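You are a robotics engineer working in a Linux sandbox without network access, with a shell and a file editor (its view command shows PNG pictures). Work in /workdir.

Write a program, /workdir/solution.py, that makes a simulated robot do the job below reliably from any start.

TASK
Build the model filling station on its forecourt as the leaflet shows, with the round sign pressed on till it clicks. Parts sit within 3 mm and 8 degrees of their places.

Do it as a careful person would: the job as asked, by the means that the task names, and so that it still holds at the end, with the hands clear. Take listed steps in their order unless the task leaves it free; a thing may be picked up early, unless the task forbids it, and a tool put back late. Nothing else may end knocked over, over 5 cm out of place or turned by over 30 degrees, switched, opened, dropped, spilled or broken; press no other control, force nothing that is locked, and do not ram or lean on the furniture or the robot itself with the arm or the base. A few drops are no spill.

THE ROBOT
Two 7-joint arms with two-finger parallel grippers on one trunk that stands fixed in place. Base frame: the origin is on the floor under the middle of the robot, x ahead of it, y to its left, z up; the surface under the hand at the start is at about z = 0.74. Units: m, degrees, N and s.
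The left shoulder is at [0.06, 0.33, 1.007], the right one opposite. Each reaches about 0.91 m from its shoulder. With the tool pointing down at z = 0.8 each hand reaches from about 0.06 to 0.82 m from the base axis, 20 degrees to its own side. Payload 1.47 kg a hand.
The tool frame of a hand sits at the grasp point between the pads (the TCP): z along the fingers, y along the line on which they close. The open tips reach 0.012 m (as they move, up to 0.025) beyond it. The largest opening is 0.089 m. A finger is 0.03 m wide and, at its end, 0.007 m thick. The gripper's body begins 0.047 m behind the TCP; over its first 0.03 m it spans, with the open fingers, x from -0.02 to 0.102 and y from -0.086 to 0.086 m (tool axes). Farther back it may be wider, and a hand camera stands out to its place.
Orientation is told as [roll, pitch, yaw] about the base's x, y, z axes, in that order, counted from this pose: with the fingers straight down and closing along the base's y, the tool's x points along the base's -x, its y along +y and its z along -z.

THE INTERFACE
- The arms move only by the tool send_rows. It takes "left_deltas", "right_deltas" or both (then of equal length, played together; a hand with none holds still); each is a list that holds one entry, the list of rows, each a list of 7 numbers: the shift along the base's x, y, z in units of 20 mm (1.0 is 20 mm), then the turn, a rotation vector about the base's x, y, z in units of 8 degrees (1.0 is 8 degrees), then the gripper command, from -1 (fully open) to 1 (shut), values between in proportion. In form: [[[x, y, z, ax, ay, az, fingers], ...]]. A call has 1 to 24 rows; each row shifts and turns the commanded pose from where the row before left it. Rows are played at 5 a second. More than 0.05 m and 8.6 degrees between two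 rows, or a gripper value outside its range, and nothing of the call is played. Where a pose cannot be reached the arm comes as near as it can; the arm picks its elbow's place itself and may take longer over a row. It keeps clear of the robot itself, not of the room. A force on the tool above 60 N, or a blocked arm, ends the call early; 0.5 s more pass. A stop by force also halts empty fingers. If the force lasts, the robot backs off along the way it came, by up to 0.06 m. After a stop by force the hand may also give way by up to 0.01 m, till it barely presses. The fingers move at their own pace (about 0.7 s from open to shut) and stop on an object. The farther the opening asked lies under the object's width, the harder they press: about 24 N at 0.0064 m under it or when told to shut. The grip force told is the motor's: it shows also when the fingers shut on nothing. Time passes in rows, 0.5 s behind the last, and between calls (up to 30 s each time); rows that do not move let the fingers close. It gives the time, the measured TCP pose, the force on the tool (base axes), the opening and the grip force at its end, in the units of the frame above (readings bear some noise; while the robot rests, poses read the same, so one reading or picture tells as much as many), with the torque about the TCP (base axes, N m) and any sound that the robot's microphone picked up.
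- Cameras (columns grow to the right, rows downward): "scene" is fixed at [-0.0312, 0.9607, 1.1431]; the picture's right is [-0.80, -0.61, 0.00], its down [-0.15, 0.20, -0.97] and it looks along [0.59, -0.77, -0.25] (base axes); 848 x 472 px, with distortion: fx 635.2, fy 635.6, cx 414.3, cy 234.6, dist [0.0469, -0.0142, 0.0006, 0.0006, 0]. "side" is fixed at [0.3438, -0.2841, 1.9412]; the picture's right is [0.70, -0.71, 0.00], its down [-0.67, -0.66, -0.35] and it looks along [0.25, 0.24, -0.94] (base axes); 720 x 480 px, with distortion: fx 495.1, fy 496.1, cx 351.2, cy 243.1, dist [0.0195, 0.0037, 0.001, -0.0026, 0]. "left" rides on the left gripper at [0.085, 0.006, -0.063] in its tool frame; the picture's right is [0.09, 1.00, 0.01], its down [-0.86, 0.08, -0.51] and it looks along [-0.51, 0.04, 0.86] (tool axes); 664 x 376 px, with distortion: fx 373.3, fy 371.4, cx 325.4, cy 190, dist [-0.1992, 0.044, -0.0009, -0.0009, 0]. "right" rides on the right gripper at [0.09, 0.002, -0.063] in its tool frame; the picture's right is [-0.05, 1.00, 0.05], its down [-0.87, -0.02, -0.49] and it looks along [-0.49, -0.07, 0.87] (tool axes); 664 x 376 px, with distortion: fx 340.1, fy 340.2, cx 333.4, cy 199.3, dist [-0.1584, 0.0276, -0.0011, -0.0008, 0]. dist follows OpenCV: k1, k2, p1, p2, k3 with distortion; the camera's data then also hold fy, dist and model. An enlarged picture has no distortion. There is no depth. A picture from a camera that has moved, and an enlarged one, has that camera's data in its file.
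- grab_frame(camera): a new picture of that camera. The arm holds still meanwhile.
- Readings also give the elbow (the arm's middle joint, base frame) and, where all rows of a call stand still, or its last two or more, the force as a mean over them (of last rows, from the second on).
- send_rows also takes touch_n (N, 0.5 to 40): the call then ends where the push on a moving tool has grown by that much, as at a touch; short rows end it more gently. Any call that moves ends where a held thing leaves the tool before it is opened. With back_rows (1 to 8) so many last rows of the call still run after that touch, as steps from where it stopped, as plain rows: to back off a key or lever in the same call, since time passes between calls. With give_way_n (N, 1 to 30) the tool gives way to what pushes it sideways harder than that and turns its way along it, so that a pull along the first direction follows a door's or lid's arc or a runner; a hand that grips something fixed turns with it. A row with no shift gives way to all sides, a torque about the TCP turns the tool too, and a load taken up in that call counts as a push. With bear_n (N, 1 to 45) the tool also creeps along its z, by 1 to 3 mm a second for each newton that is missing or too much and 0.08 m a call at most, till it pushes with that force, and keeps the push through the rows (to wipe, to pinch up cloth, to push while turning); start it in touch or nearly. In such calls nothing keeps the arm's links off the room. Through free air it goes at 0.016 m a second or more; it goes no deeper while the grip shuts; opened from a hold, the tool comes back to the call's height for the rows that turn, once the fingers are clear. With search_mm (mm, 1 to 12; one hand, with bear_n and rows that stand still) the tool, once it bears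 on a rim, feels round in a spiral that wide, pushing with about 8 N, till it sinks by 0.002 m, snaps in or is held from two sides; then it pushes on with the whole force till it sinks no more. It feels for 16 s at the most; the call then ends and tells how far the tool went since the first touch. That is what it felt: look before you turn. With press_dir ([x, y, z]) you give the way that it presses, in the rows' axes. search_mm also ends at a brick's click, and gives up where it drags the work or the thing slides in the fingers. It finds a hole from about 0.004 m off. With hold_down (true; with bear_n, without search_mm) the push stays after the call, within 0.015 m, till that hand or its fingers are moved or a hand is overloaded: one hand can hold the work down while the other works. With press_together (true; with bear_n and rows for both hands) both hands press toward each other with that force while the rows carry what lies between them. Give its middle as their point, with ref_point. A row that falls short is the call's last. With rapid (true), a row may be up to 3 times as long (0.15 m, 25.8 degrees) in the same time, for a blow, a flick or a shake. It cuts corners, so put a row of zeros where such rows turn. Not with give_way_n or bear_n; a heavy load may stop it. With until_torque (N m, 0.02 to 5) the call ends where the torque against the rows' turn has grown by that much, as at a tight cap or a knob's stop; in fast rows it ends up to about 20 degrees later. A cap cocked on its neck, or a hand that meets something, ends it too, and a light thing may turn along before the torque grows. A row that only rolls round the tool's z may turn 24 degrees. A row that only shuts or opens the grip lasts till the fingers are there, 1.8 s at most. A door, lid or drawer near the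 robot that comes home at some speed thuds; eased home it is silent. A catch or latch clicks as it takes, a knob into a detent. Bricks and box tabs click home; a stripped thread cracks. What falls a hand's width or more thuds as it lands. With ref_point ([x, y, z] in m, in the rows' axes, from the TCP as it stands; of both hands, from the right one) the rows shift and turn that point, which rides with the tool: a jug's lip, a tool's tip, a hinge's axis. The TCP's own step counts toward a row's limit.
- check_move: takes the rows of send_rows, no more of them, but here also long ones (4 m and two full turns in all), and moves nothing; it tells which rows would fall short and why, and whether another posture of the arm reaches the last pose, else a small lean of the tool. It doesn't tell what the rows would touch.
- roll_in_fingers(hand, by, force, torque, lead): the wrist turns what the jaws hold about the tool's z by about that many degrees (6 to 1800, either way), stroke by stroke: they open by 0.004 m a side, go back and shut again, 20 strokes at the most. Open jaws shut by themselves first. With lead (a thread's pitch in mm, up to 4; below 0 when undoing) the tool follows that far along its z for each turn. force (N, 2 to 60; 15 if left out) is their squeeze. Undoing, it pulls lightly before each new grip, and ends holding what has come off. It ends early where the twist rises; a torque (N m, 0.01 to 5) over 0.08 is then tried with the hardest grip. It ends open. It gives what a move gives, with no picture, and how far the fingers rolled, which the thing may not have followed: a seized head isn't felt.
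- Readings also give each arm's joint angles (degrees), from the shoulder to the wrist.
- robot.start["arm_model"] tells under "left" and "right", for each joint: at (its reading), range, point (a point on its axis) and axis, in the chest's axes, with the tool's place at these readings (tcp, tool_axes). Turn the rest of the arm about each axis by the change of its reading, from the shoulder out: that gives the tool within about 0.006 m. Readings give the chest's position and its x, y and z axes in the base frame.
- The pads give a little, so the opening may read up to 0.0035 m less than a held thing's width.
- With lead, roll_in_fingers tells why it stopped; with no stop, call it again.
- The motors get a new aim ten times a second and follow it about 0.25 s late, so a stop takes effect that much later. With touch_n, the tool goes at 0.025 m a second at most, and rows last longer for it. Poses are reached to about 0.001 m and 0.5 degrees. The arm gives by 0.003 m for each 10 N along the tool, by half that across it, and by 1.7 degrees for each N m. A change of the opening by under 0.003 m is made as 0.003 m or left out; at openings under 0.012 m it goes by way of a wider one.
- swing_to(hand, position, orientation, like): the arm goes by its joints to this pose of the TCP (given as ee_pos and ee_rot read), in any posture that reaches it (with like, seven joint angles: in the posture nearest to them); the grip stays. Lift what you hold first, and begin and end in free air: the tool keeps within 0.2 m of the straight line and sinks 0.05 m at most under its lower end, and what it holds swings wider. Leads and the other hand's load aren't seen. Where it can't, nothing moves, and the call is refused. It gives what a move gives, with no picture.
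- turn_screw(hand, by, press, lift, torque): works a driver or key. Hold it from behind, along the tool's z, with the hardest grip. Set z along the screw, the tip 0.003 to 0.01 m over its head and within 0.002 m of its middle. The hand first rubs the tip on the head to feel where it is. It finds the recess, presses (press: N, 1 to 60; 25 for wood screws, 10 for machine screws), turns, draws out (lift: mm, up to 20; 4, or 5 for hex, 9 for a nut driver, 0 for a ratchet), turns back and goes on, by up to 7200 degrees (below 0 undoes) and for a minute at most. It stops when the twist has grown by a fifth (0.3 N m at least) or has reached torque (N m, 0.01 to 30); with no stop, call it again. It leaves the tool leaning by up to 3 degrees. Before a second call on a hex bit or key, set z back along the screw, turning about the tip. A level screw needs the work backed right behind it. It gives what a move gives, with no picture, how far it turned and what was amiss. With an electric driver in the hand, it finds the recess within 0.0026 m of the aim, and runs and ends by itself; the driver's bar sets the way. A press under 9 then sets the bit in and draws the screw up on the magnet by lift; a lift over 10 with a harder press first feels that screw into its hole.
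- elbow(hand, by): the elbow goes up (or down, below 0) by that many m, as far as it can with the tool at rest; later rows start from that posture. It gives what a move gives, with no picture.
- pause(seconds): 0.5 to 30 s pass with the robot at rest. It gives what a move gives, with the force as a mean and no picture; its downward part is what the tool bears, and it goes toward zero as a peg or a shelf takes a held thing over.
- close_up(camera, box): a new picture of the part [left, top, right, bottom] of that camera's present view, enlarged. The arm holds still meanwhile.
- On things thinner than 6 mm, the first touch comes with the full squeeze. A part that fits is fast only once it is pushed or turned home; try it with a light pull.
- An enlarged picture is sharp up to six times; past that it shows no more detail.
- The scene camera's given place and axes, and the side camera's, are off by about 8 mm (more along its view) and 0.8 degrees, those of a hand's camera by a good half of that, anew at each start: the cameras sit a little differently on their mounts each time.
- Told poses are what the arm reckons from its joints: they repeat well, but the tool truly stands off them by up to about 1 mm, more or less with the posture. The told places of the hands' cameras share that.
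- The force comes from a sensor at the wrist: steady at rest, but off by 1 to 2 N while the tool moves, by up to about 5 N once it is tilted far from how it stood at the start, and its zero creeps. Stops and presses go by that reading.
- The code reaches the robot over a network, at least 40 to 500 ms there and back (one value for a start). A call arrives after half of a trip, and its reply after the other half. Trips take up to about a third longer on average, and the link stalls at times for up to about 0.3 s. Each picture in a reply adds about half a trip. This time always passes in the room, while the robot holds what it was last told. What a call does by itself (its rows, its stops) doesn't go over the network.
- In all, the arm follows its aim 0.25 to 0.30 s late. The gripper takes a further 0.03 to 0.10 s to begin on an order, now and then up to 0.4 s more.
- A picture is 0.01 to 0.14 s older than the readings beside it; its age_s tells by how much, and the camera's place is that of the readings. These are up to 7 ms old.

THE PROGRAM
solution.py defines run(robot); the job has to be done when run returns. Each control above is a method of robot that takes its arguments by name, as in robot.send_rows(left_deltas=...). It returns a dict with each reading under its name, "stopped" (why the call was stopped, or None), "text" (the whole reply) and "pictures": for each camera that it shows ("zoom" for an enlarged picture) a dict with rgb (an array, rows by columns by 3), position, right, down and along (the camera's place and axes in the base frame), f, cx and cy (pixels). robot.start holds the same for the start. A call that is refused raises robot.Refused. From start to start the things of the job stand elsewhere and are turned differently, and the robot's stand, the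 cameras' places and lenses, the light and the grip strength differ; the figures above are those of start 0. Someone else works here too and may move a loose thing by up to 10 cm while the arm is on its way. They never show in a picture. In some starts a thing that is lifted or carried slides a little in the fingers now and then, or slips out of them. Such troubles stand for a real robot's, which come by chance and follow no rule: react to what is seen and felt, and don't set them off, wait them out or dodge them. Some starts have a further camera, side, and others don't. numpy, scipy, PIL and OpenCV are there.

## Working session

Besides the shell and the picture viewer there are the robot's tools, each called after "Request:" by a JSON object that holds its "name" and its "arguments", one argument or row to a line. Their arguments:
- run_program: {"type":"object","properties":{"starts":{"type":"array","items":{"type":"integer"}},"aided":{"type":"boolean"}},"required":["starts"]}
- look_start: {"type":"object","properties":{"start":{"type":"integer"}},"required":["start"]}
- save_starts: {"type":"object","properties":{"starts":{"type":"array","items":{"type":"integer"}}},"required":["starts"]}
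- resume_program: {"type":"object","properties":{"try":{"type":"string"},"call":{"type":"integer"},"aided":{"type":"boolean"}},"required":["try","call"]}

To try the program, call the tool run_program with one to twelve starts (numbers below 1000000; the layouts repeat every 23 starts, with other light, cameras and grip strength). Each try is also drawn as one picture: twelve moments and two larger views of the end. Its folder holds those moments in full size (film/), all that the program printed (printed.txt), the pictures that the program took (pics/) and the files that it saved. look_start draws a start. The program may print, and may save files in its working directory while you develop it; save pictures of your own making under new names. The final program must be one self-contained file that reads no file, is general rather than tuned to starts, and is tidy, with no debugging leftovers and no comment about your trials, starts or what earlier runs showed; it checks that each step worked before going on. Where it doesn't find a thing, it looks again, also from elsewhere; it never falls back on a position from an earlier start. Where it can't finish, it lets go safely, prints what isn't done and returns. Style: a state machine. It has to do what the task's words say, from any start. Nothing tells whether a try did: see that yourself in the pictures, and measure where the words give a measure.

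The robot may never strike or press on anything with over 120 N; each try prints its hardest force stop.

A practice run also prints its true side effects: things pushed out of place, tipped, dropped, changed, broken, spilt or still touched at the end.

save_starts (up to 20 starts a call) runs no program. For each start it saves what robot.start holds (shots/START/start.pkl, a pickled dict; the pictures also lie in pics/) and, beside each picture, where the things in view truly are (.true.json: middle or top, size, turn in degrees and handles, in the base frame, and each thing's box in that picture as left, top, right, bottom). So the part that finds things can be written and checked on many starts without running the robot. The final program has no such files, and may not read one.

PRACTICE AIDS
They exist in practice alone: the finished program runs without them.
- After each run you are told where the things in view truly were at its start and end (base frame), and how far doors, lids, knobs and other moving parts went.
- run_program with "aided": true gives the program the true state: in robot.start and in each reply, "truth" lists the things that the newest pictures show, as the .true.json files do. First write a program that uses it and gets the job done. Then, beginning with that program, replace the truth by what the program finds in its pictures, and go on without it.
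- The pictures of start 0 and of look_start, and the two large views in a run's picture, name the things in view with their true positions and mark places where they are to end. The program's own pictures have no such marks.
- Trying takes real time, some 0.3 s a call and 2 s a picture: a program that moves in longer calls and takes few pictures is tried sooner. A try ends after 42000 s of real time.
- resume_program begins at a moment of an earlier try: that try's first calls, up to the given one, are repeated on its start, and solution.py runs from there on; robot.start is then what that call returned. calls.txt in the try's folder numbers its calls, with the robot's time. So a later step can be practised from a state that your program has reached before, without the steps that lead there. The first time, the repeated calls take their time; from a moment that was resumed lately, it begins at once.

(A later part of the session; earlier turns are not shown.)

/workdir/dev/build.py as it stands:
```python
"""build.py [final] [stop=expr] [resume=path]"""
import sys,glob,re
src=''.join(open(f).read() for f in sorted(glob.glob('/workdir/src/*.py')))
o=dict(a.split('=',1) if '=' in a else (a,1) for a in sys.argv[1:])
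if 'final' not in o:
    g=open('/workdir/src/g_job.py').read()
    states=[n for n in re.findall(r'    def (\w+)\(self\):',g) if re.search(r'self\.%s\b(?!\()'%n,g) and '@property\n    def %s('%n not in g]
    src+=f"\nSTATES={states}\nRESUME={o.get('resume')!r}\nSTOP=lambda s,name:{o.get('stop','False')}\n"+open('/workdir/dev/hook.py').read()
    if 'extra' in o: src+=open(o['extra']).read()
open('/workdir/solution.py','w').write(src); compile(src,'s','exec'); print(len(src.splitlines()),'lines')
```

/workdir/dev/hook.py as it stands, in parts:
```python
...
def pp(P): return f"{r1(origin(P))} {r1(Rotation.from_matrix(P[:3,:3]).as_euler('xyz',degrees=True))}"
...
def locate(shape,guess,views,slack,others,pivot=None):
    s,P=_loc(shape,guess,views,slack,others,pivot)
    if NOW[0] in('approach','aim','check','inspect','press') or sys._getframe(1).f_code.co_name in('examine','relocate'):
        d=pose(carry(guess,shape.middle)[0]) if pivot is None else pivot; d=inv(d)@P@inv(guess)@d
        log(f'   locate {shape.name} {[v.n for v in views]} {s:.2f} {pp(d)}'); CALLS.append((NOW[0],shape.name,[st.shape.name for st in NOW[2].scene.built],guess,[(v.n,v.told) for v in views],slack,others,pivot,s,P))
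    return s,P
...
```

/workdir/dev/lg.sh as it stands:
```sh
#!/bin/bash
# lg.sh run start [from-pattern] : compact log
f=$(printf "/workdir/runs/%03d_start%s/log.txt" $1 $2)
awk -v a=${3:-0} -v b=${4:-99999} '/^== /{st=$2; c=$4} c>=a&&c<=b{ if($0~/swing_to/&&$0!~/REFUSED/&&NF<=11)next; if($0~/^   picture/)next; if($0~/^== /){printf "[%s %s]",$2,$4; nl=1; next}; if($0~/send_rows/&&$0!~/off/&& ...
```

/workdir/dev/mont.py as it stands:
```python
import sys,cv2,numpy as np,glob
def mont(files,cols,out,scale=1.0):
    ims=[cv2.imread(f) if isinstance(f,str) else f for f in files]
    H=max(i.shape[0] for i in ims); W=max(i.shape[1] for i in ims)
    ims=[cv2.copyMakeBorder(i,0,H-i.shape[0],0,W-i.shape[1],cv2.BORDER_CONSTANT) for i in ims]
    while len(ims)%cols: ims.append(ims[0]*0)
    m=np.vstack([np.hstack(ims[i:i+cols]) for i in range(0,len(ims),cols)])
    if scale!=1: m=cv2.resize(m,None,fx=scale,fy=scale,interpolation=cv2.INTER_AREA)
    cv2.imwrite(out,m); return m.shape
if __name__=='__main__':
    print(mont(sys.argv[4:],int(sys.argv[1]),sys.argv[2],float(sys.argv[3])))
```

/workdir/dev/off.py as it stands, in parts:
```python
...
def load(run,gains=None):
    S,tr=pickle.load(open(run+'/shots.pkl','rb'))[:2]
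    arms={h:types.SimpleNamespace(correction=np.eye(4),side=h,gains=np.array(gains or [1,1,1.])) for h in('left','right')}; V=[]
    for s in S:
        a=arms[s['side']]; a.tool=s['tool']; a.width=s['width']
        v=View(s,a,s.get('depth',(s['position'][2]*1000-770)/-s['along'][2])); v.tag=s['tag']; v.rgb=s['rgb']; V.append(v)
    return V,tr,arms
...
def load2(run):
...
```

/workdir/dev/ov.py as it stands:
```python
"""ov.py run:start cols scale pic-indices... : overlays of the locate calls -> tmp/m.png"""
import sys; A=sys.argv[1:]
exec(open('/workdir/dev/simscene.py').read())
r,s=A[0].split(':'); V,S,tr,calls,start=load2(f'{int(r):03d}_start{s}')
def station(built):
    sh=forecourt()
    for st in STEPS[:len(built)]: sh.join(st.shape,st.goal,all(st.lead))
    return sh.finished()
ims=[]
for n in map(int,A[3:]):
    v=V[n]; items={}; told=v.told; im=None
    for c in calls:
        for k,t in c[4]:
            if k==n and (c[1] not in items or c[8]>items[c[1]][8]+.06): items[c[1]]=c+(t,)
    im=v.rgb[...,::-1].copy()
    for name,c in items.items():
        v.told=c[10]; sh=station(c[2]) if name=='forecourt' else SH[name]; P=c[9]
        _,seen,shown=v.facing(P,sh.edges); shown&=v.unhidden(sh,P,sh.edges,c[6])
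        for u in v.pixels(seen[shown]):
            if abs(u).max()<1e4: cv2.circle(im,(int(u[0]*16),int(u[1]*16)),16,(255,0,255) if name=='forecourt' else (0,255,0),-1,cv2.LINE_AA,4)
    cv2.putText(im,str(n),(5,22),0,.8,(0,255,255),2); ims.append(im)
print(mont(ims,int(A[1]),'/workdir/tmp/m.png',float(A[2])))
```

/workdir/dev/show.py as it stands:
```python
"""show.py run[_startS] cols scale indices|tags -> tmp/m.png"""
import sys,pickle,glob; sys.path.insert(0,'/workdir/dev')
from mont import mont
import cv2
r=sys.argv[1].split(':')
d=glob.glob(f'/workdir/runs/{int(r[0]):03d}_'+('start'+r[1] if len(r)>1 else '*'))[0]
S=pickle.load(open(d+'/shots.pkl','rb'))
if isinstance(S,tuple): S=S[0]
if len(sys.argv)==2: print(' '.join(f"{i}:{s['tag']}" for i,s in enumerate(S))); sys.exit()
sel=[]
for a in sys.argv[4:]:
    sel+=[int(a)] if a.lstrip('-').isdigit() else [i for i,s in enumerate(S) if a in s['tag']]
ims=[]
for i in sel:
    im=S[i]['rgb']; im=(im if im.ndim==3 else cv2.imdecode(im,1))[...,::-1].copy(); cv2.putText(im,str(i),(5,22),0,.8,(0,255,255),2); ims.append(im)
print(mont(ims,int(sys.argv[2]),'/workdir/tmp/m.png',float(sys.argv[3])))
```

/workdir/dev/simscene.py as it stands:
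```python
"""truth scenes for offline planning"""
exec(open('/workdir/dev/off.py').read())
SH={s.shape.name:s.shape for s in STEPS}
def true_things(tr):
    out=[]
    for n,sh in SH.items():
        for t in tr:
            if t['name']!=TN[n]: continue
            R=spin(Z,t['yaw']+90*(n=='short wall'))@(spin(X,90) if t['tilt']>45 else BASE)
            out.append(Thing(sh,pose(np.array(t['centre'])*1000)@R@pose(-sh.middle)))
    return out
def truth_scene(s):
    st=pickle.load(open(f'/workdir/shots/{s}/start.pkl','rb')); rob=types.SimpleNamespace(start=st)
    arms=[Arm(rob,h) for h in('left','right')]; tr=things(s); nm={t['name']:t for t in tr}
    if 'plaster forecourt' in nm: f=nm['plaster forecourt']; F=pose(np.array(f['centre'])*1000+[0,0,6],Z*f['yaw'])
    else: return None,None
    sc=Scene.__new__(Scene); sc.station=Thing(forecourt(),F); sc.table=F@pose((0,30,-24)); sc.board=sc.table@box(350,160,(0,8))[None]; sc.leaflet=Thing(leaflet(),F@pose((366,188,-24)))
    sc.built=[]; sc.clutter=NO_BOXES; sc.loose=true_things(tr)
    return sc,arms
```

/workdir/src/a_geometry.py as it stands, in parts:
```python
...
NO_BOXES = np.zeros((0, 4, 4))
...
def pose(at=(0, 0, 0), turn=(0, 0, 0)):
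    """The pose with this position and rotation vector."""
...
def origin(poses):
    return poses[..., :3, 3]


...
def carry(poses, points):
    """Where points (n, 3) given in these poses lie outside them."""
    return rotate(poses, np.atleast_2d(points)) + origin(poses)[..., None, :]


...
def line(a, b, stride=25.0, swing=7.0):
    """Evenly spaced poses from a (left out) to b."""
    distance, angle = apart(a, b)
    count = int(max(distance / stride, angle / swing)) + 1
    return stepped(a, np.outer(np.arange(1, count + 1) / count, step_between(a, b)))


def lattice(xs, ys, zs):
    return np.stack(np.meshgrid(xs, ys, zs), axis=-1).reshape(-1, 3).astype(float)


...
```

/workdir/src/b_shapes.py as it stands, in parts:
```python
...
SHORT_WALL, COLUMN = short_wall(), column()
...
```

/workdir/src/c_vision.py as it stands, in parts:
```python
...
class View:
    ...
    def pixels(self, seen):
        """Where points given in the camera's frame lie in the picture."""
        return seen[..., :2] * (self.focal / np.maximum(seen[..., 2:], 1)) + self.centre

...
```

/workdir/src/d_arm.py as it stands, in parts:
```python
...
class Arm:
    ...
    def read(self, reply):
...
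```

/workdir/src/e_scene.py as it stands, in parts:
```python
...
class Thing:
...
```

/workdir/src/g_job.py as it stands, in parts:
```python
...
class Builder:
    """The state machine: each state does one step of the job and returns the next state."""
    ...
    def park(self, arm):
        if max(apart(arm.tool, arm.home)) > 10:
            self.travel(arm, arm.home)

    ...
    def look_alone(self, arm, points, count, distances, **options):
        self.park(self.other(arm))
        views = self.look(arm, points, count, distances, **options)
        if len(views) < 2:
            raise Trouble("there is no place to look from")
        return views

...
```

```bash
cd /workdir && dev/lg.sh 30 0 | grep -v "locate forecourt\|reconcile" | cut -c1-150; python3 dev/show.py 030:0
```

```text
[choose 490] review 2s missing [] 
 PLAN sign left w44.0 tilt 23/70 [0.0,-23.0,27.7] [180.0,-70.0,90.0] 
[approach 498] locate sign [3] 0.95 [-0.2,-0.4,-0.2] [0.0,0.1,0.4]
[take 504] #506 l 16 {touch_n: 4} F [-0.4,-0.3,0.1] w 54.0  
[bring 511] #516 l 4 {touch_n: 6} F [-0.3,0.0,-0.2] w 43.9  
 locate sign [4,5] 0.85 [-0.9,-0.1,0.9] [-0.1,1.4,-0.3]
 locate sign [4,5] 0.81 [-0.9,-0.3,0.9] [-0.6,1.5,0.8]
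[lower 520] #521 l 8 {touch_n: 4} off [0.2,0.8,9.4] [-0.0,-0.2,0.0] F [0.1,-0.1,0.0] w 43.9  
 #522 l 1  off [0.5,-0.2,9.1] [-0.0,-0.2,0.0] F [0.0,0.1,-0.1] w 43.9  
 #523 l 1  off [-0.3,-0.6,9.1] [-0.0,-0.2,0.0] F [-0.1,-0.4,-0.1] w 43.9  
 #524 l 1  off [-1.0,0.4,8.1] [-0.0,-0.2,0.0] F [0.1,-0.4,-0.2] w 43.9  
 #525 l 1  off [0.6,-0.3,9.4] [-0.0,-0.2,-0.1] F [0.1,-0.1,-0.1] w 43.9  
[seat 525] #526 l 13 {touch_n: 3.5} off [0.9,0.6,1.6] [0.1,-0.2,0.0] F [0.2,0.3,1.5] w 43.9 stopped in row 12 (left hand): the force on the tool chang
 #527 l 8 {bear_n: 7,give_way_n: 1.5} off [0.9,1.2,1.0] [0.5,-0.3,0.1] F [-0.2,-0.2,6.8] w 43.9  
[let_go 527] #528 l 1  off [0.7,0.9,1.2] [0.6,-0.3,0.1] F [0.1,-0.2,0.0] w 53.6  
 locate sign [6,7] 0.86 [-1.1,-0.0,1.8] [-0.2,0.6,0.9]
 locate sign [6,7] 0.88 [-1.1,-0.1,2.1] [-0.2,0.1,1.0]
[choose 531][press 531] #534 l 4 {touch_n: 6} off [329.7,428.4,1150.1] F [-0.1,0.2,0.2] w 53.6  
 #535 r 1  off [648.3,-209.5,1024.0] F [0.1,-0.1,0.2] w 0.0  
 #537 r 4 {touch_n: 6} off [573.9,-127.3,931.0] F [-0.4,0.0,0.8] w 0.0  
 #538 r 1  off [573.3,-127.8,931.0] F [-0.3,-0.2,0.5] w 0.0  
 #539 r 13 {touch_n: 3} off [574.2,-128.2,923.8] F [-0.2,-0.3,1.4] w 0.0 stopped in row 9 (right hand): the force on the tool changed by as much as wa
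 #540 r 8 {bear_n: 6} off [573.4,-127.8,923.7] F [-0.4,-0.2,6.2] w 0.0  
 #541 r 8 {bear_n: 10} off [574.7,-128.3,922.4] F [-0.3,-0.1,10.4] w 0.0  [heard: snap]
 #542 r 8 {bear_n: 5.5} off [572.0,-129.2,922.8] F [0.1,-0.2,4.7] w 0.0  
 #543 r 8 {bear_n: 1.0} off [572.4,-128.5,922.8] F [0.0,0.0,1.0] w 0.0  
 #544 r 7  off [573.0,-128.4,948.7] F [-0.4,0.0,0.5] w 0.0  
[choose 544] review 0s missing [] 
 PLAN taxi right w41.0 tilt 12/10 [13.9,0.0,29.6] [180.0,-10.0,180.0] STAGE
[approach 551] locate taxi [11] 0.38 [-1.2,-0.4,0.2] [-0.1,0.0,-0.5]
[take 557] #559 r 15 {touch_n: 4} F [-0.5,-0.1,0.6] w 50.4  
[bring 562] #564 r 4 {touch_n: 6} F [-0.2,-0.2,-0.3] w 42.5  
[aim 564] #568 l 8 {touch_n: 6} F [0.0,0.0,0.3] w 53.6  
 locate taxi [12,13] 0.54 [1.4,-0.0,-2.8] [0.1,-1.6,0.1]
 locate taxi [12,13] 0.54 [1.4,-0.0,-3.0] [-0.2,-1.8,0.0]
[lower 569] #570 r 12 {touch_n: 4} off [-0.5,0.5,5.5] [0.7,-0.1,-0.0] F [-0.1,0.1,1.5] w 42.5 stopped in row 12 (right hand): the force on the tool ch
[seat 570] #571 r 18 {touch_n: 3.5} off [-0.4,0.6,5.7] [0.3,-0.1,0.0] F [-0.2,-0.2,1.1] w 42.5 stopped in row 5 (right hand): the force on the tool ch
[let_go 571] #572 r 1  off [-0.3,0.6,5.7] [0.2,-0.1,-0.0] F [0.0,-0.6,0.6] w 52.9  
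[choose 573] review 0s missing [] 
 PLAN taxi left w41.0 tilt 50/50 [-60.2,0.0,29.3] [180.0,-50.0,0.0] 
[approach 584] locate taxi [17] 0.10 [0.5,-2.5,0.2] [0.0,-0.0,1.7]
[choose 587] review 2s missing [] 
 PLAN taxi left w41.0 tilt 50/50 [-60.2,0.0,29.3] [180.0,-50.0,0.0] 
[approach 594] locate taxi [21] 0.29 [0.1,-0.3,0.2] [0.0,-0.0,0.4]
[take 598] #600 l 15 {touch_n: 4} F [-0.6,0.1,0.3] w 50.8  
[bring 604] #606 l 8 {touch_n: 6} F [-0.2,0.1,-0.8] w 42.1  
 locate taxi [22,23] 0.59 [0.7,0.2,-1.0] [-1.2,-0.4,0.3]
 locate taxi [22,23] 0.69 [2.9,0.2,-3.6] [0.3,-3.4,0.4]
[lower 610] #611 l 12 {touch_n: 4} off [0.1,1.7,4.3] [0.1,0.2,0.1] F [0.1,-0.4,-0.6] w 42.1  
 #612 l 1  off [-0.5,-0.2,5.2] [0.1,0.3,0.1] F [0.1,-0.4,-0.4] w 42.1  
 #613 l 1  off [-0.4,-0.1,5.1] [0.1,0.3,0.1] F [-0.1,-0.4,-0.5] w 42.1  
[seat 613] #614 l 9 {touch_n: 3.5} off [-0.2,0.4,2.6] [0.2,0.2,0.2] F [-0.1,-0.2,0.7] w 42.1 stopped in row 6 (left hand): the force on the tool chang
 #615 l 8 {bear_n: 7,give_way_n: 1.5} off [-0.1,0.1,3.1] [0.2,-0.4,-0.2] F [-0.0,-0.2,5.6] w 42.1  
[missed 615] #616 l 5  off [-0.1,-1.1,14.3] [-0.1,0.2,-0.3] F [0.5,-0.6,-0.3] w 42.1  
 #617 l 1  off [-0.6,0.6,18.5] [0.1,-0.2,0.2] F [-0.0,-0.4,-0.7] w 42.1  
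 locate taxi [24,25] 0.61 [-0.2,0.3,1.1] [-1.5,0.3,0.4]
 locate taxi [24,25] 0.61 [-0.2,0.2,1.1] [-1.4,0.4,0.6]
[lower 620] #621 l 9 {touch_n: 4} off [0.0,-0.7,5.1] [-0.3,-0.1,-0.2] F [-0.1,-0.7,-0.7] w 42.1  
 #622 l 1  off [0.1,-0.8,4.9] [-0.3,-0.1,-0.3] F [-0.0,-0.2,-0.8] w 42.1  
 #623 l 1  off [0.4,0.7,4.4] [-0.3,-0.1,-0.3] F [0.0,-0.7,-0.4] w 42.1  
 #624 l 1  off [0.1,-0.6,5.4] [-0.3,-0.1,-0.3] F [-0.0,-0.5,-0.3] w 42.1  
 #625 l 1  off [-0.5,0.2,5.0] [-0.3,-0.1,-0.3] F [-0.3,-0.3,-0.5] w 42.1  
[seat 625] #626 l 8 {touch_n: 3.5} off [-0.5,0.2,2.2] [-0.3,-0.1,-0.3] F [0.1,-0.4,0.7] w 42.1 stopped in row 6 (left hand): the force on the tool cha
 #627 l 8 {bear_n: 7,give_way_n: 1.5} off [-0.5,0.6,2.1] [-0.4,-0.1,0.1] F [-0.5,-0.8,5.7] w 42.1  
[let_go 627] #628 l 1  off [-0.5,0.6,2.1] [-0.4,-0.1,0.1] F [-0.1,-0.7,0.5] w 52.6  
 locate taxi [26,27] 0.54 [0.4,-0.2,-0.5] [-0.1,0.6,0.2]
 locate taxi [26,27] 0.44 [0.8,-1.5,-0.2] [-4.1,3.6,-0.7]
 locate taxi [28,29,30,31] 0.31 [0.6,0.1,0.1] [-0.2,0.3,0.3]
 locate taxi [28,29,30,31] 0.32 [0.7,0.3,-0.0] [-0.5,1.4,0.6]
 locate sign [28,29,30,31] 0.77 [-0.2,-0.2,-0.3] [0.1,0.4,-0.1]
 locate sign [28,29,30,31] 0.79 [-0.3,-0.5,-0.6] [0.6,0.6,-0.4]
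 locate canopy [28,29,30,31] 0.74 [0.3,0.2,-0.2] [0.2,0.1,-0.1]
 locate canopy [28,29,30,31] 0.73 [0.3,0.2,-0.2] [0.2,0.2,-0.1]
 locate roof [28,29,30,31] 0.84 [0.9,-0.7,0.4] [-0.1,-0.1,0.4]
 locate roof [28,29,30,31] 0.84 [1.0,-0.7,0.5] [-0.1,-0.1,0.4]
[finish 645]
0:choose 1:choose 2:choose 3:approach 4:aim 5:aim 6:check 7:check 8:choose 9:choose 10:choose 11:approach 12:aim 13:aim 14:choose 15:choose 16:choose 17:approach 18:choose 19:choose 20:choose 21:approach 22:aim 23:aim 24:aim 25:aim 26:check 27:check 28:inspect 29:inspect 30:inspect 31:inspect
```

View /workdir/runs/030_start0/film.png

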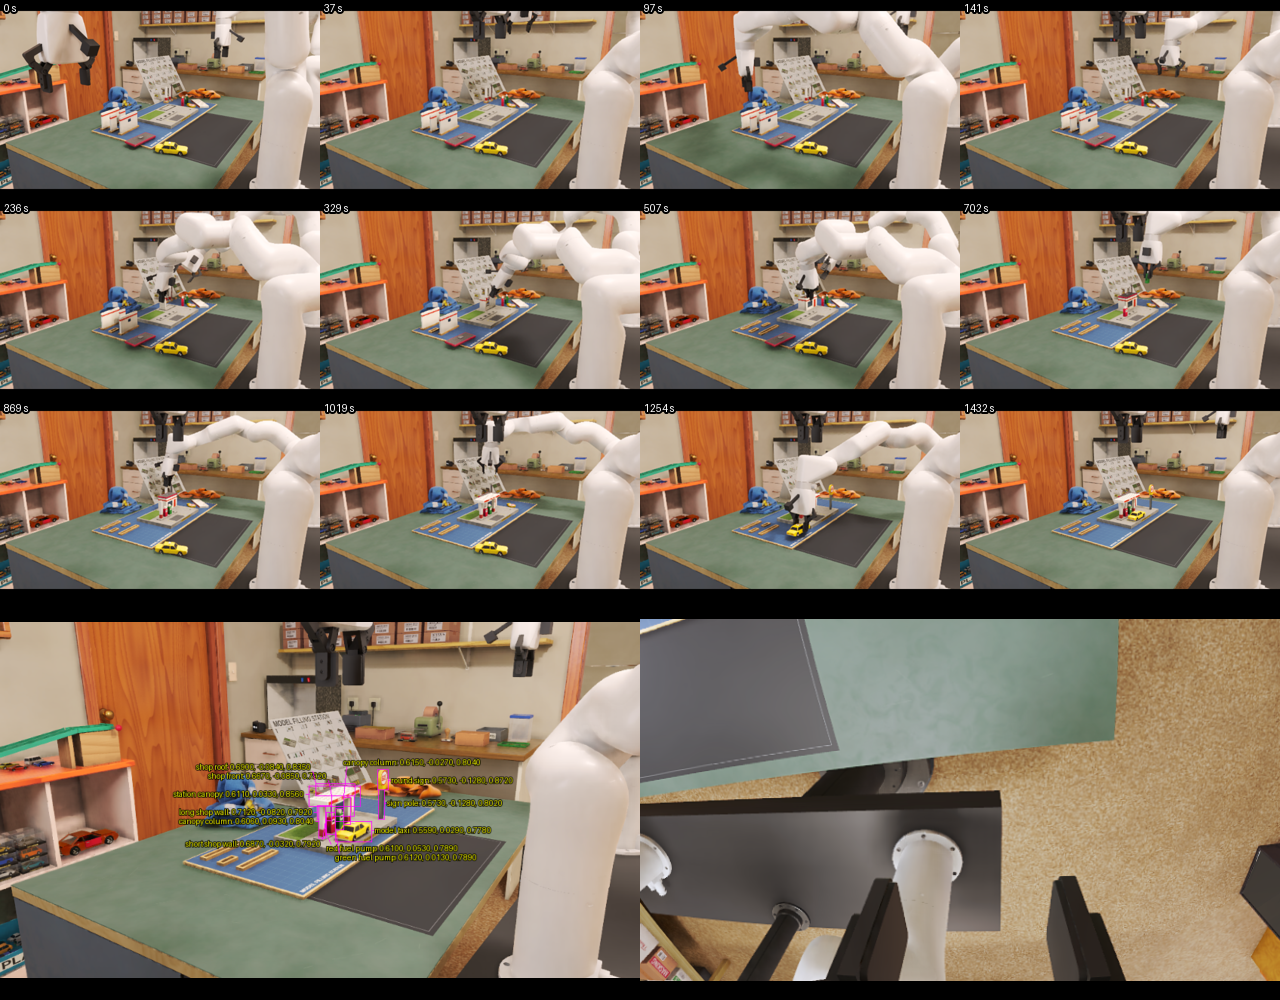

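```bash
cd /workdir && grep "taxi" runs/030_start0/log.txt | head -30 | cut -c1-120; python3 dev/ov.py 030:0 2 1 11 12 13 22 23 27; python3 - <<'E'
import pickle
S=pickle.load(open('/workdir/runs/030_start0/shots.pkl','rb'))[0]
for i in (8,11,12,13,14,21,22,23,25,27,31):
    print(i,S[i]['rgb'].shape,[(t['centre'],t['yaw'],t['tilt'],t['size']) for t in S[i]['truth'] if t['name']=='model taxi'])
print([t for t in S[-1]['truth'] if t['name'] in('model taxi','plaster forecourt')])
E
```

```text
     taxi 0.47 [408.3, 302.7, 739.5] [3.0, 1.5, -153.9]
   PLAN taxi right w41.0 tilt 12/10 [13.9, 0.0, 29.6] [180.0, -10.0, 180.0] STAGE
   locate taxi [11] 0.38 [-1.2, -0.4, 0.2] [-0.1, 0.0, -0.5]
   locate taxi [12, 13] 0.54 [1.4, -0.0, -2.8] [0.1, -1.6, 0.1]
   locate taxi [12, 13] 0.54 [1.4, -0.0, -3.0] [-0.2, -1.8, 0.0]
     taxi 0.60 [519.7, 227.0, 748.6] [0.1, 0.1, -89.7]
   PLAN taxi left w41.0 tilt 50/50 [-60.2, 0.0, 29.3] [180.0, -50.0, 0.0] 
   locate taxi [17] 0.10 [0.5, -2.5, 0.2] [0.0, -0.0, 1.7]
     taxi 0.33 [520.7, 227.5, 748.0] [1.2, -0.3, -89.6]
   PLAN taxi left w41.0 tilt 50/50 [-60.2, 0.0, 29.3] [180.0, -50.0, 0.0] 
   locate taxi [21] 0.29 [0.1, -0.3, 0.2] [0.0, -0.0, 0.4]
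   locate taxi [22, 23] 0.59 [0.7, 0.2, -1.0] [-1.2, -0.4, 0.3]
   locate taxi [22, 23] 0.69 [2.9, 0.2, -3.6] [0.3, -3.4, 0.4]
   locate taxi [24, 25] 0.61 [-0.2, 0.3, 1.1] [-1.5, 0.3, 0.4]
   locate taxi [24, 25] 0.61 [-0.2, 0.2, 1.1] [-1.4, 0.4, 0.6]
   locate taxi [26, 27] 0.54 [0.4, -0.2, -0.5] [-0.1, 0.6, 0.2]
   locate taxi [26, 27] 0.44 [0.8, -1.5, -0.2] [-4.1, 3.6, -0.7]
   locate taxi [28, 29, 30, 31] 0.31 [0.6, 0.1, 0.1] [-0.2, 0.3, 0.3]
   locate taxi [28, 29, 30, 31] 0.32 [0.7, 0.3, -0.0] [-0.5, 1.4, 0.6]
(1131, 1328, 3)
8 (74922,) [([0.406, 0.304, 0.756], -155.0, 0, [0.113, 0.042, 0.033])]
11 (86093,) [([0.406, 0.304, 0.756], -155.0, 0, [0.113, 0.042, 0.033])]
12 (87389,) [([0.519, 0.228, 0.779], -90.0, 3, [0.113, 0.042, 0.033])]
13 (92172,) [([0.519, 0.228, 0.779], -90.0, 3, [0.113, 0.042, 0.033])]
14 (76281,) [([0.52, 0.227, 0.764], -90.0, 0, [0.113, 0.042, 0.033])]
21 (74385,) [([0.52, 0.227, 0.764], -90.0, 0, [0.113, 0.042, 0.033])]
22 (73167,) [([0.557, 0.029, 0.797], -87.0, 1, [0.113, 0.042, 0.033])]
23 (110102,) [([0.557, 0.029, 0.797], -87.0, 1, [0.113, 0.042, 0.033])]
25 (108187,) [([0.557, 0.028, 0.796], -87.0, 3, [0.113, 0.042, 0.033])]
27 (105228,) [([0.559, 0.029, 0.778], -86.0, 0, [0.113, 0.042, 0.033])]
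31 (115745,) [([0.559, 0.029, 0.778], -86.0, 0, [0.113, 0.042, 0.033])]
[{'name': 'model taxi', 'centre': [0.559, 0.029, 0.778], 'size': [0.113, 0.042, 0.033], 'yaw': -86.0, 'tilt': 0, 'foot_top_z': [0.762, 0.795]}, {'name': 'plaster forecourt', 'centre': [0.626, -0.006, 0.758], 'size': [0.3, 0.19, 0.02], 'yaw': -86.0, 'tilt': 0, 'foot_top_z': [0.748, 0.768]}]
```

View /workdir/tmp/m.png

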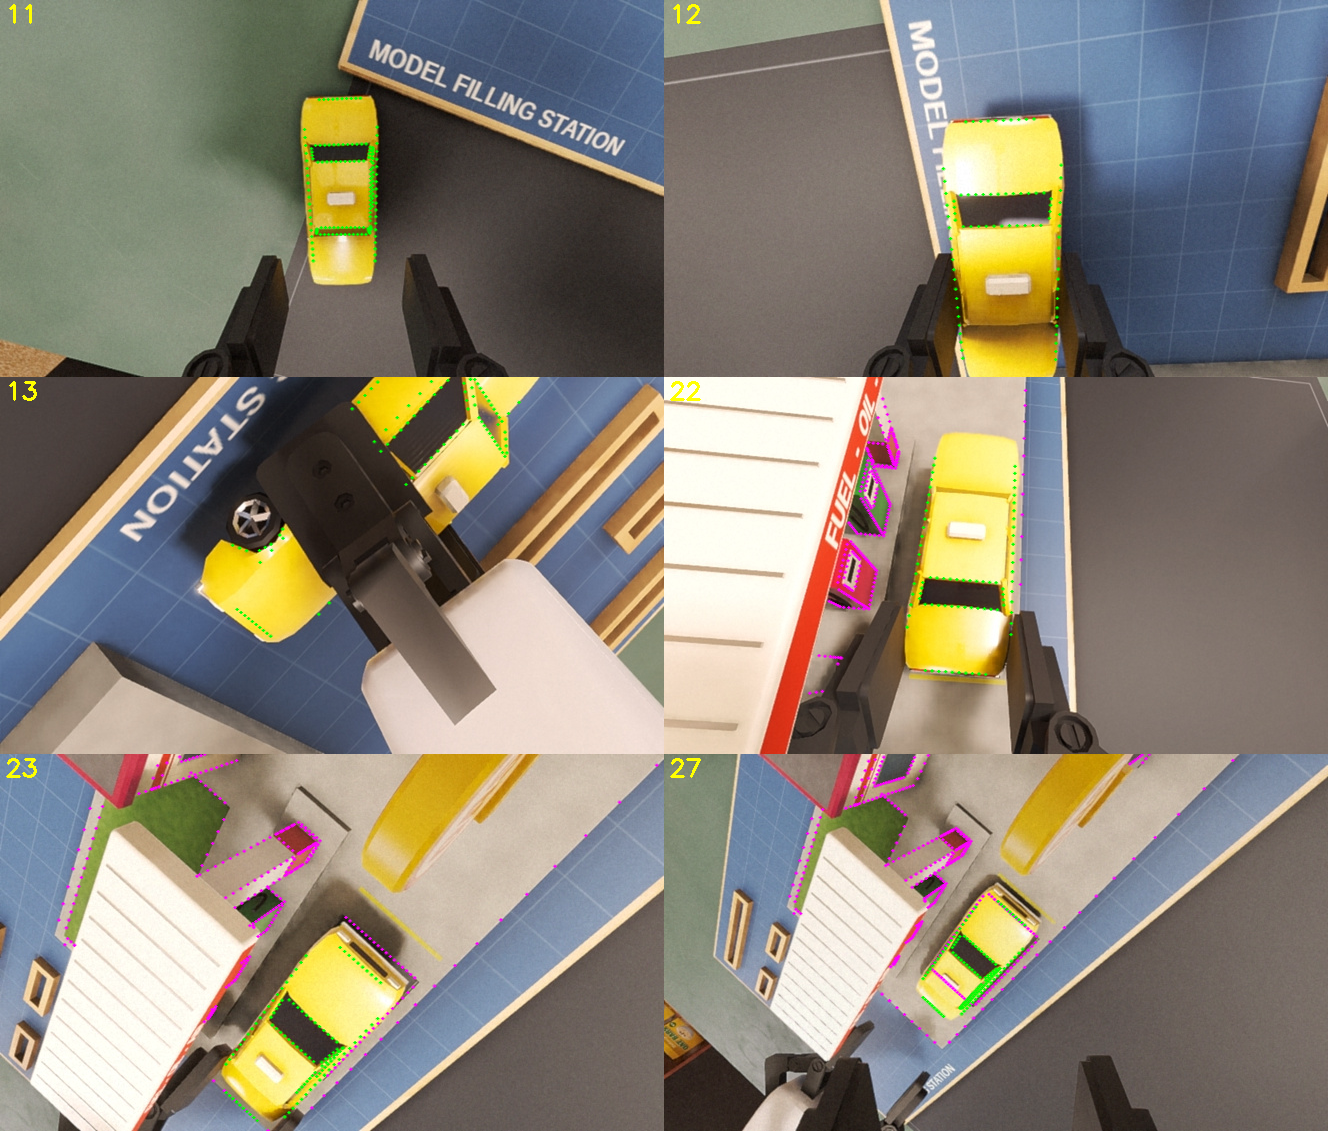

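```bash
cd /workdir && cat > tmp/x_taxi.py <<'E'
def _sv(s):
    NOW[0]='taxi'; sc=s.scene
    sc.loose=[Thing(SHORT_WALL,pose((x,y,756))) for x in (657,708,762) for y in (200,256,300)]
    P=pose((508,298,755.5),85*Z); pts=carry(P,lattice([-62,0,62],[-26,26],[0,35]))
    s.look_alone(s.arms[0],pts,14,(190,230,280),enlarged=True,spread=90)
    s.park(s.arms[0])
    return None
_sv.__name__='survey'; Builder.survey=_sv
E
python3 dev/build.py extra=tmp/x_taxi.py
```

```text
2041 lines
```

Request:
{"name": "run_program", "arguments": {
  "starts": [10],
  "aided": true
}}

```text
start 10: the program ran to its end; ended at 123 s after 76 calls; force stops 0; side effects: none; picture: runs/031_start10/film.png
truly, at the start (base frame, m): shop front middle [0.657, 0.256, 0.794], turned 92.0 degrees; long shop wall middle [0.762, 0.259, 0.794], turned 92.0 degrees; short shop wall middle [0.708, 0.298, 0.794], turned -178.0 degrees; short shop wall middle [0.694, 0.199, 0.794], turned -168.0 degrees; shop roof middle [0.589, 0.254, 0.765], turned -70.0 degrees; red fuel pump middle [0.683, -0.271, 0.785], turned -47.0 degrees; green fuel pump middle [0.66, -0.236, 0.785], turned 99.0 degrees; canopy column middle [0.749, -0.236, 0.806], turned 79.0 degrees; canopy column middle [0.779, -0.245, 0.806], turned 109.0 degrees; station canopy middle [0.561, -0.27, 0.762], turned -121.0 degrees; sign pole middle [0.771, -0.343, 0.806], turned 108.0 degrees; model taxi middle [0.508, 0.298, 0.772], turned 85.0 degrees; round sign middle [0.67, -0.308, 0.782], turned 150.0 degrees; model filling station leaflet middle [0.91, -0.364, 0.88], turned -88.0 degrees; plaster forecourt middle [0.614, -0.007, 0.766], turned -88.0 degrees
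truly, at the end (base frame, m): shop front middle [0.657, 0.256, 0.794], turned 92.0 degrees; long shop wall middle [0.762, 0.259, 0.794], turned 92.0 degrees; short shop wall middle [0.708, 0.298, 0.794], turned -178.0 degrees; short shop wall middle [0.694, 0.199, 0.794], turned -168.0 degrees; shop roof middle [0.589, 0.254, 0.765], turned -70.0 degrees; red fuel pump middle [0.683, -0.271, 0.785], turned -47.0 degrees; green fuel pump middle [0.66, -0.236, 0.785], turned 99.0 degrees; canopy column middle [0.749, -0.236, 0.806], turned 79.0 degrees; canopy column middle [0.779, -0.245, 0.806], turned 109.0 degrees; station canopy middle [0.561, -0.27, 0.762], turned -121.0 degrees; sign pole middle [0.771, -0.343, 0.806], turned 108.0 degrees; model taxi middle [0.508, 0.298, 0.772], turned 85.0 degrees; round sign middle [0.67, -0.308, 0.782], turned 150.0 degrees
Not done: short wall, short wall, long wall, shop front, roof, red pump, green pump, column, column, canopy, pole, sign, taxi, click of the sign
goals shop fr 652,-89,799; long wa 696,-88,799; short w 673,-38,799; short w 675,-139,799; roof 674,-88,843; red pum 600,52,797; green p 601,12,797; column 599,92,812; column 602,-28,812; canopy 601,32,863; pole 555,-128,809; taxi 547,30,788; sign 555,-128,879; F [614.0, -8.0, 771.4]
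robot 123 s real 121 s calls 76 pics 26
```

```bash
cd /workdir && cat > tmp/tx.py <<'E'
exec(open('/workdir/dev/simscene.py').read())
V,S,tr,calls,start=load2('031_start10'); vs=[V[i] for i in range(12,26)]
P0=pose((508,298,755.5),85*Z); sh=SH['taxi']
E
cat > tmp/t1.py <<'E'
exec(open('/workdir/tmp/tx.py').read())
s,P=locate(sh,P0,vs,(1,1,.01,.01,.01,1),NO_BOXES); print(s,pp(P))
for v in vs: print(v.n,v.size,np.round(carry(inv(P),origin(v.camera))[0]),round(v.focal))
print(mont([v.rgb[...,::-1] for v in vs],4,'/workdir/tmp/m.png',.55))
E
python3 tmp/t1.py
```

```text
0.5235353925788994 [508.  297.4 755.5] [ 0.  -0.  84.9]
12 [664 377] [  81. -114.  260.] 908
13 [664 377] [-111.  159.  219.] 990
14 [664 377] [-158. -112.  219.] 876
15 [664 377] [160. 113. 219.] 881
16 [664 377] [-44.  63. 287.] 754
17 [664 377] [ 77.   7. 287.] 850
18 [664 377] [-32. -70. 287.] 738
19 [664 377] [ 59. 127. 260.] 1014
20 [664 377] [140.  12. 259.] 825
21 [664 377] [  13. -139.  260.] 784
22 [664 377] [177. -82. 219.] 858
23 [664 377] [-139.  -11.  260.] 880
24 [664 377] [-114.  -81.  259.] 801
25 [664 377] [ -81. -177.  219.] 1099
(829, 1461, 3)
```

View /workdir/tmp/m.png

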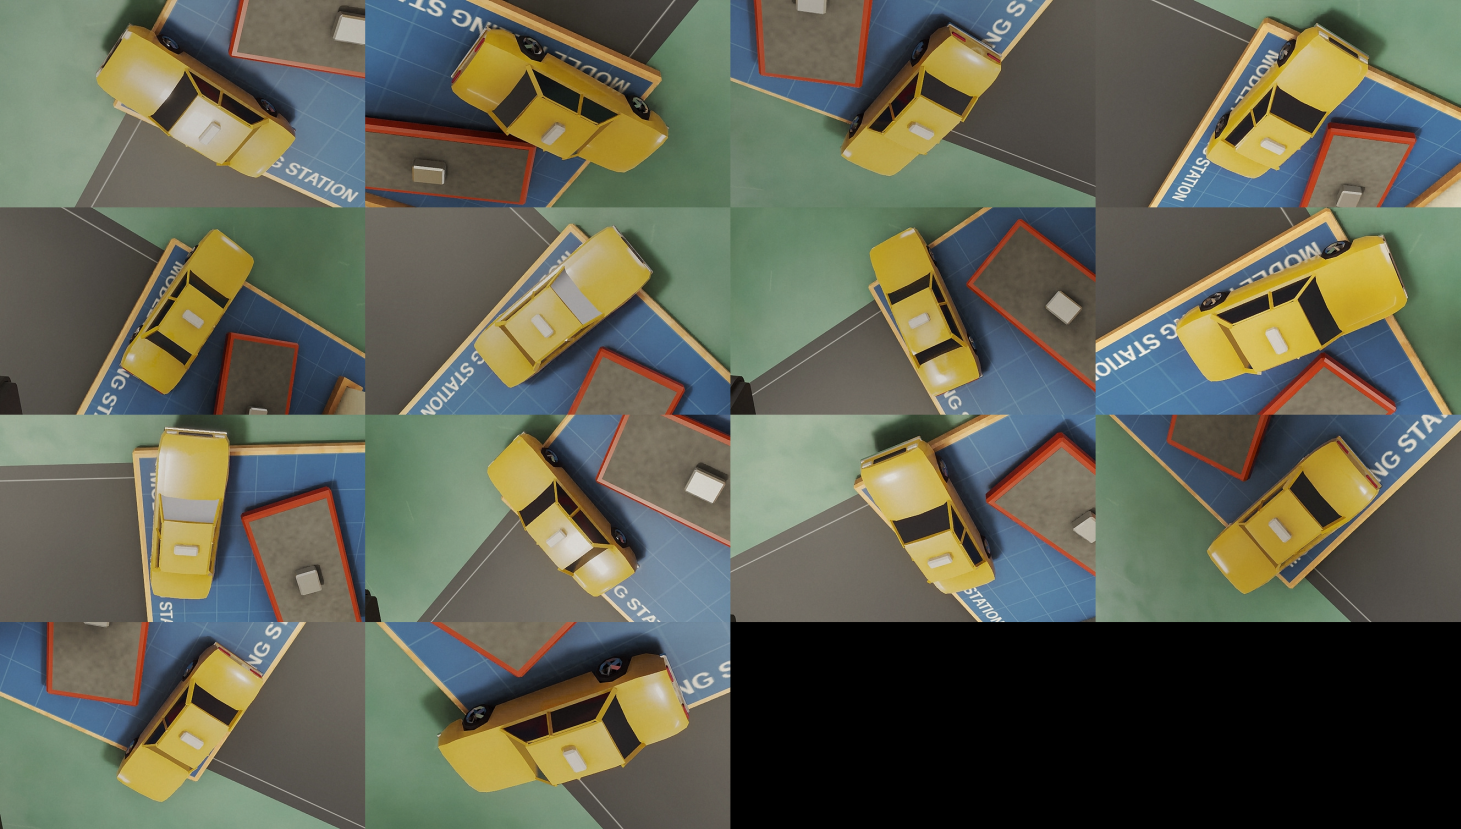

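```bash
cd /workdir && cat > tmp/t2.py <<'E'
exec(open('/workdir/tmp/tx.py').read())
P=pose((508,297.4,755.5),84.9*Z); k=6
def rect(v,o,u,w,ur,wr,k=k):
    a,b=np.meshgrid(np.arange(*ur,1/k),np.arange(wr[1],wr[0],-1/k)); pts=o+a[...,None]*u+b[...,None]*w
    px=v.pixels(carry(inv(v.camera)@P,pts.reshape(-1,3))).reshape(*a.shape,2).astype('f4')
    im=cv2.remap(np.uint8(255*(v.rgb[...,::-1]/255.)**.7),px,None,cv2.INTER_CUBIC); ov=im.copy()
    for x in range(-70,71,10): c=int((x-ur[0])*k); cv2.line(ov,(c,0),(c,9999),(255,0,255),1); cv2.putText(im,str(x),(c+1,10),0,.35,(0,0,255))
    for y in range(-70,71,10): c=int((wr[1]-y)*k); cv2.line(ov,(0,c),(9999,c),(255,0,255),1); cv2.putText(im,str(y),(1,c-1),0,.35,(0,0,255))
    return cv2.addWeighted(im,.7,ov,.3,0)
ims=[rect(V[25],-20.4*Y,X,Z,(-62,62),(-4,46)),rect(V[13],20.4*Y,X,Z,(-62,62),(-4,46)),rect(V[17],14*Z,X,Y,(-62,62),(-25,25)),rect(V[23],14*Z,X,Y,(-62,62),(-25,25)),
rect(V[17],33*Z,X,Y,(-62,62),(-25,25)),rect(V[23],33*Z,X,Y,(-62,62),(-25,25)),
np.hstack([rect(V[22],55*X,Y,Z,(-31,31),(-4,46)),rect(V[15],55*X,Y,Z,(-31,31),(-4,46))]),np.hstack([rect(V[14],-55*X,Y,Z,(-31,31),(-4,46)),rect(V[13],-55*X,Y,Z,(-31,31),(-4,46))])]
print(mont(ims,2,'/workdir/tmp/m.png',1))
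E
python3 tmp/t2.py
```

```text
(1200, 1488, 3)
```

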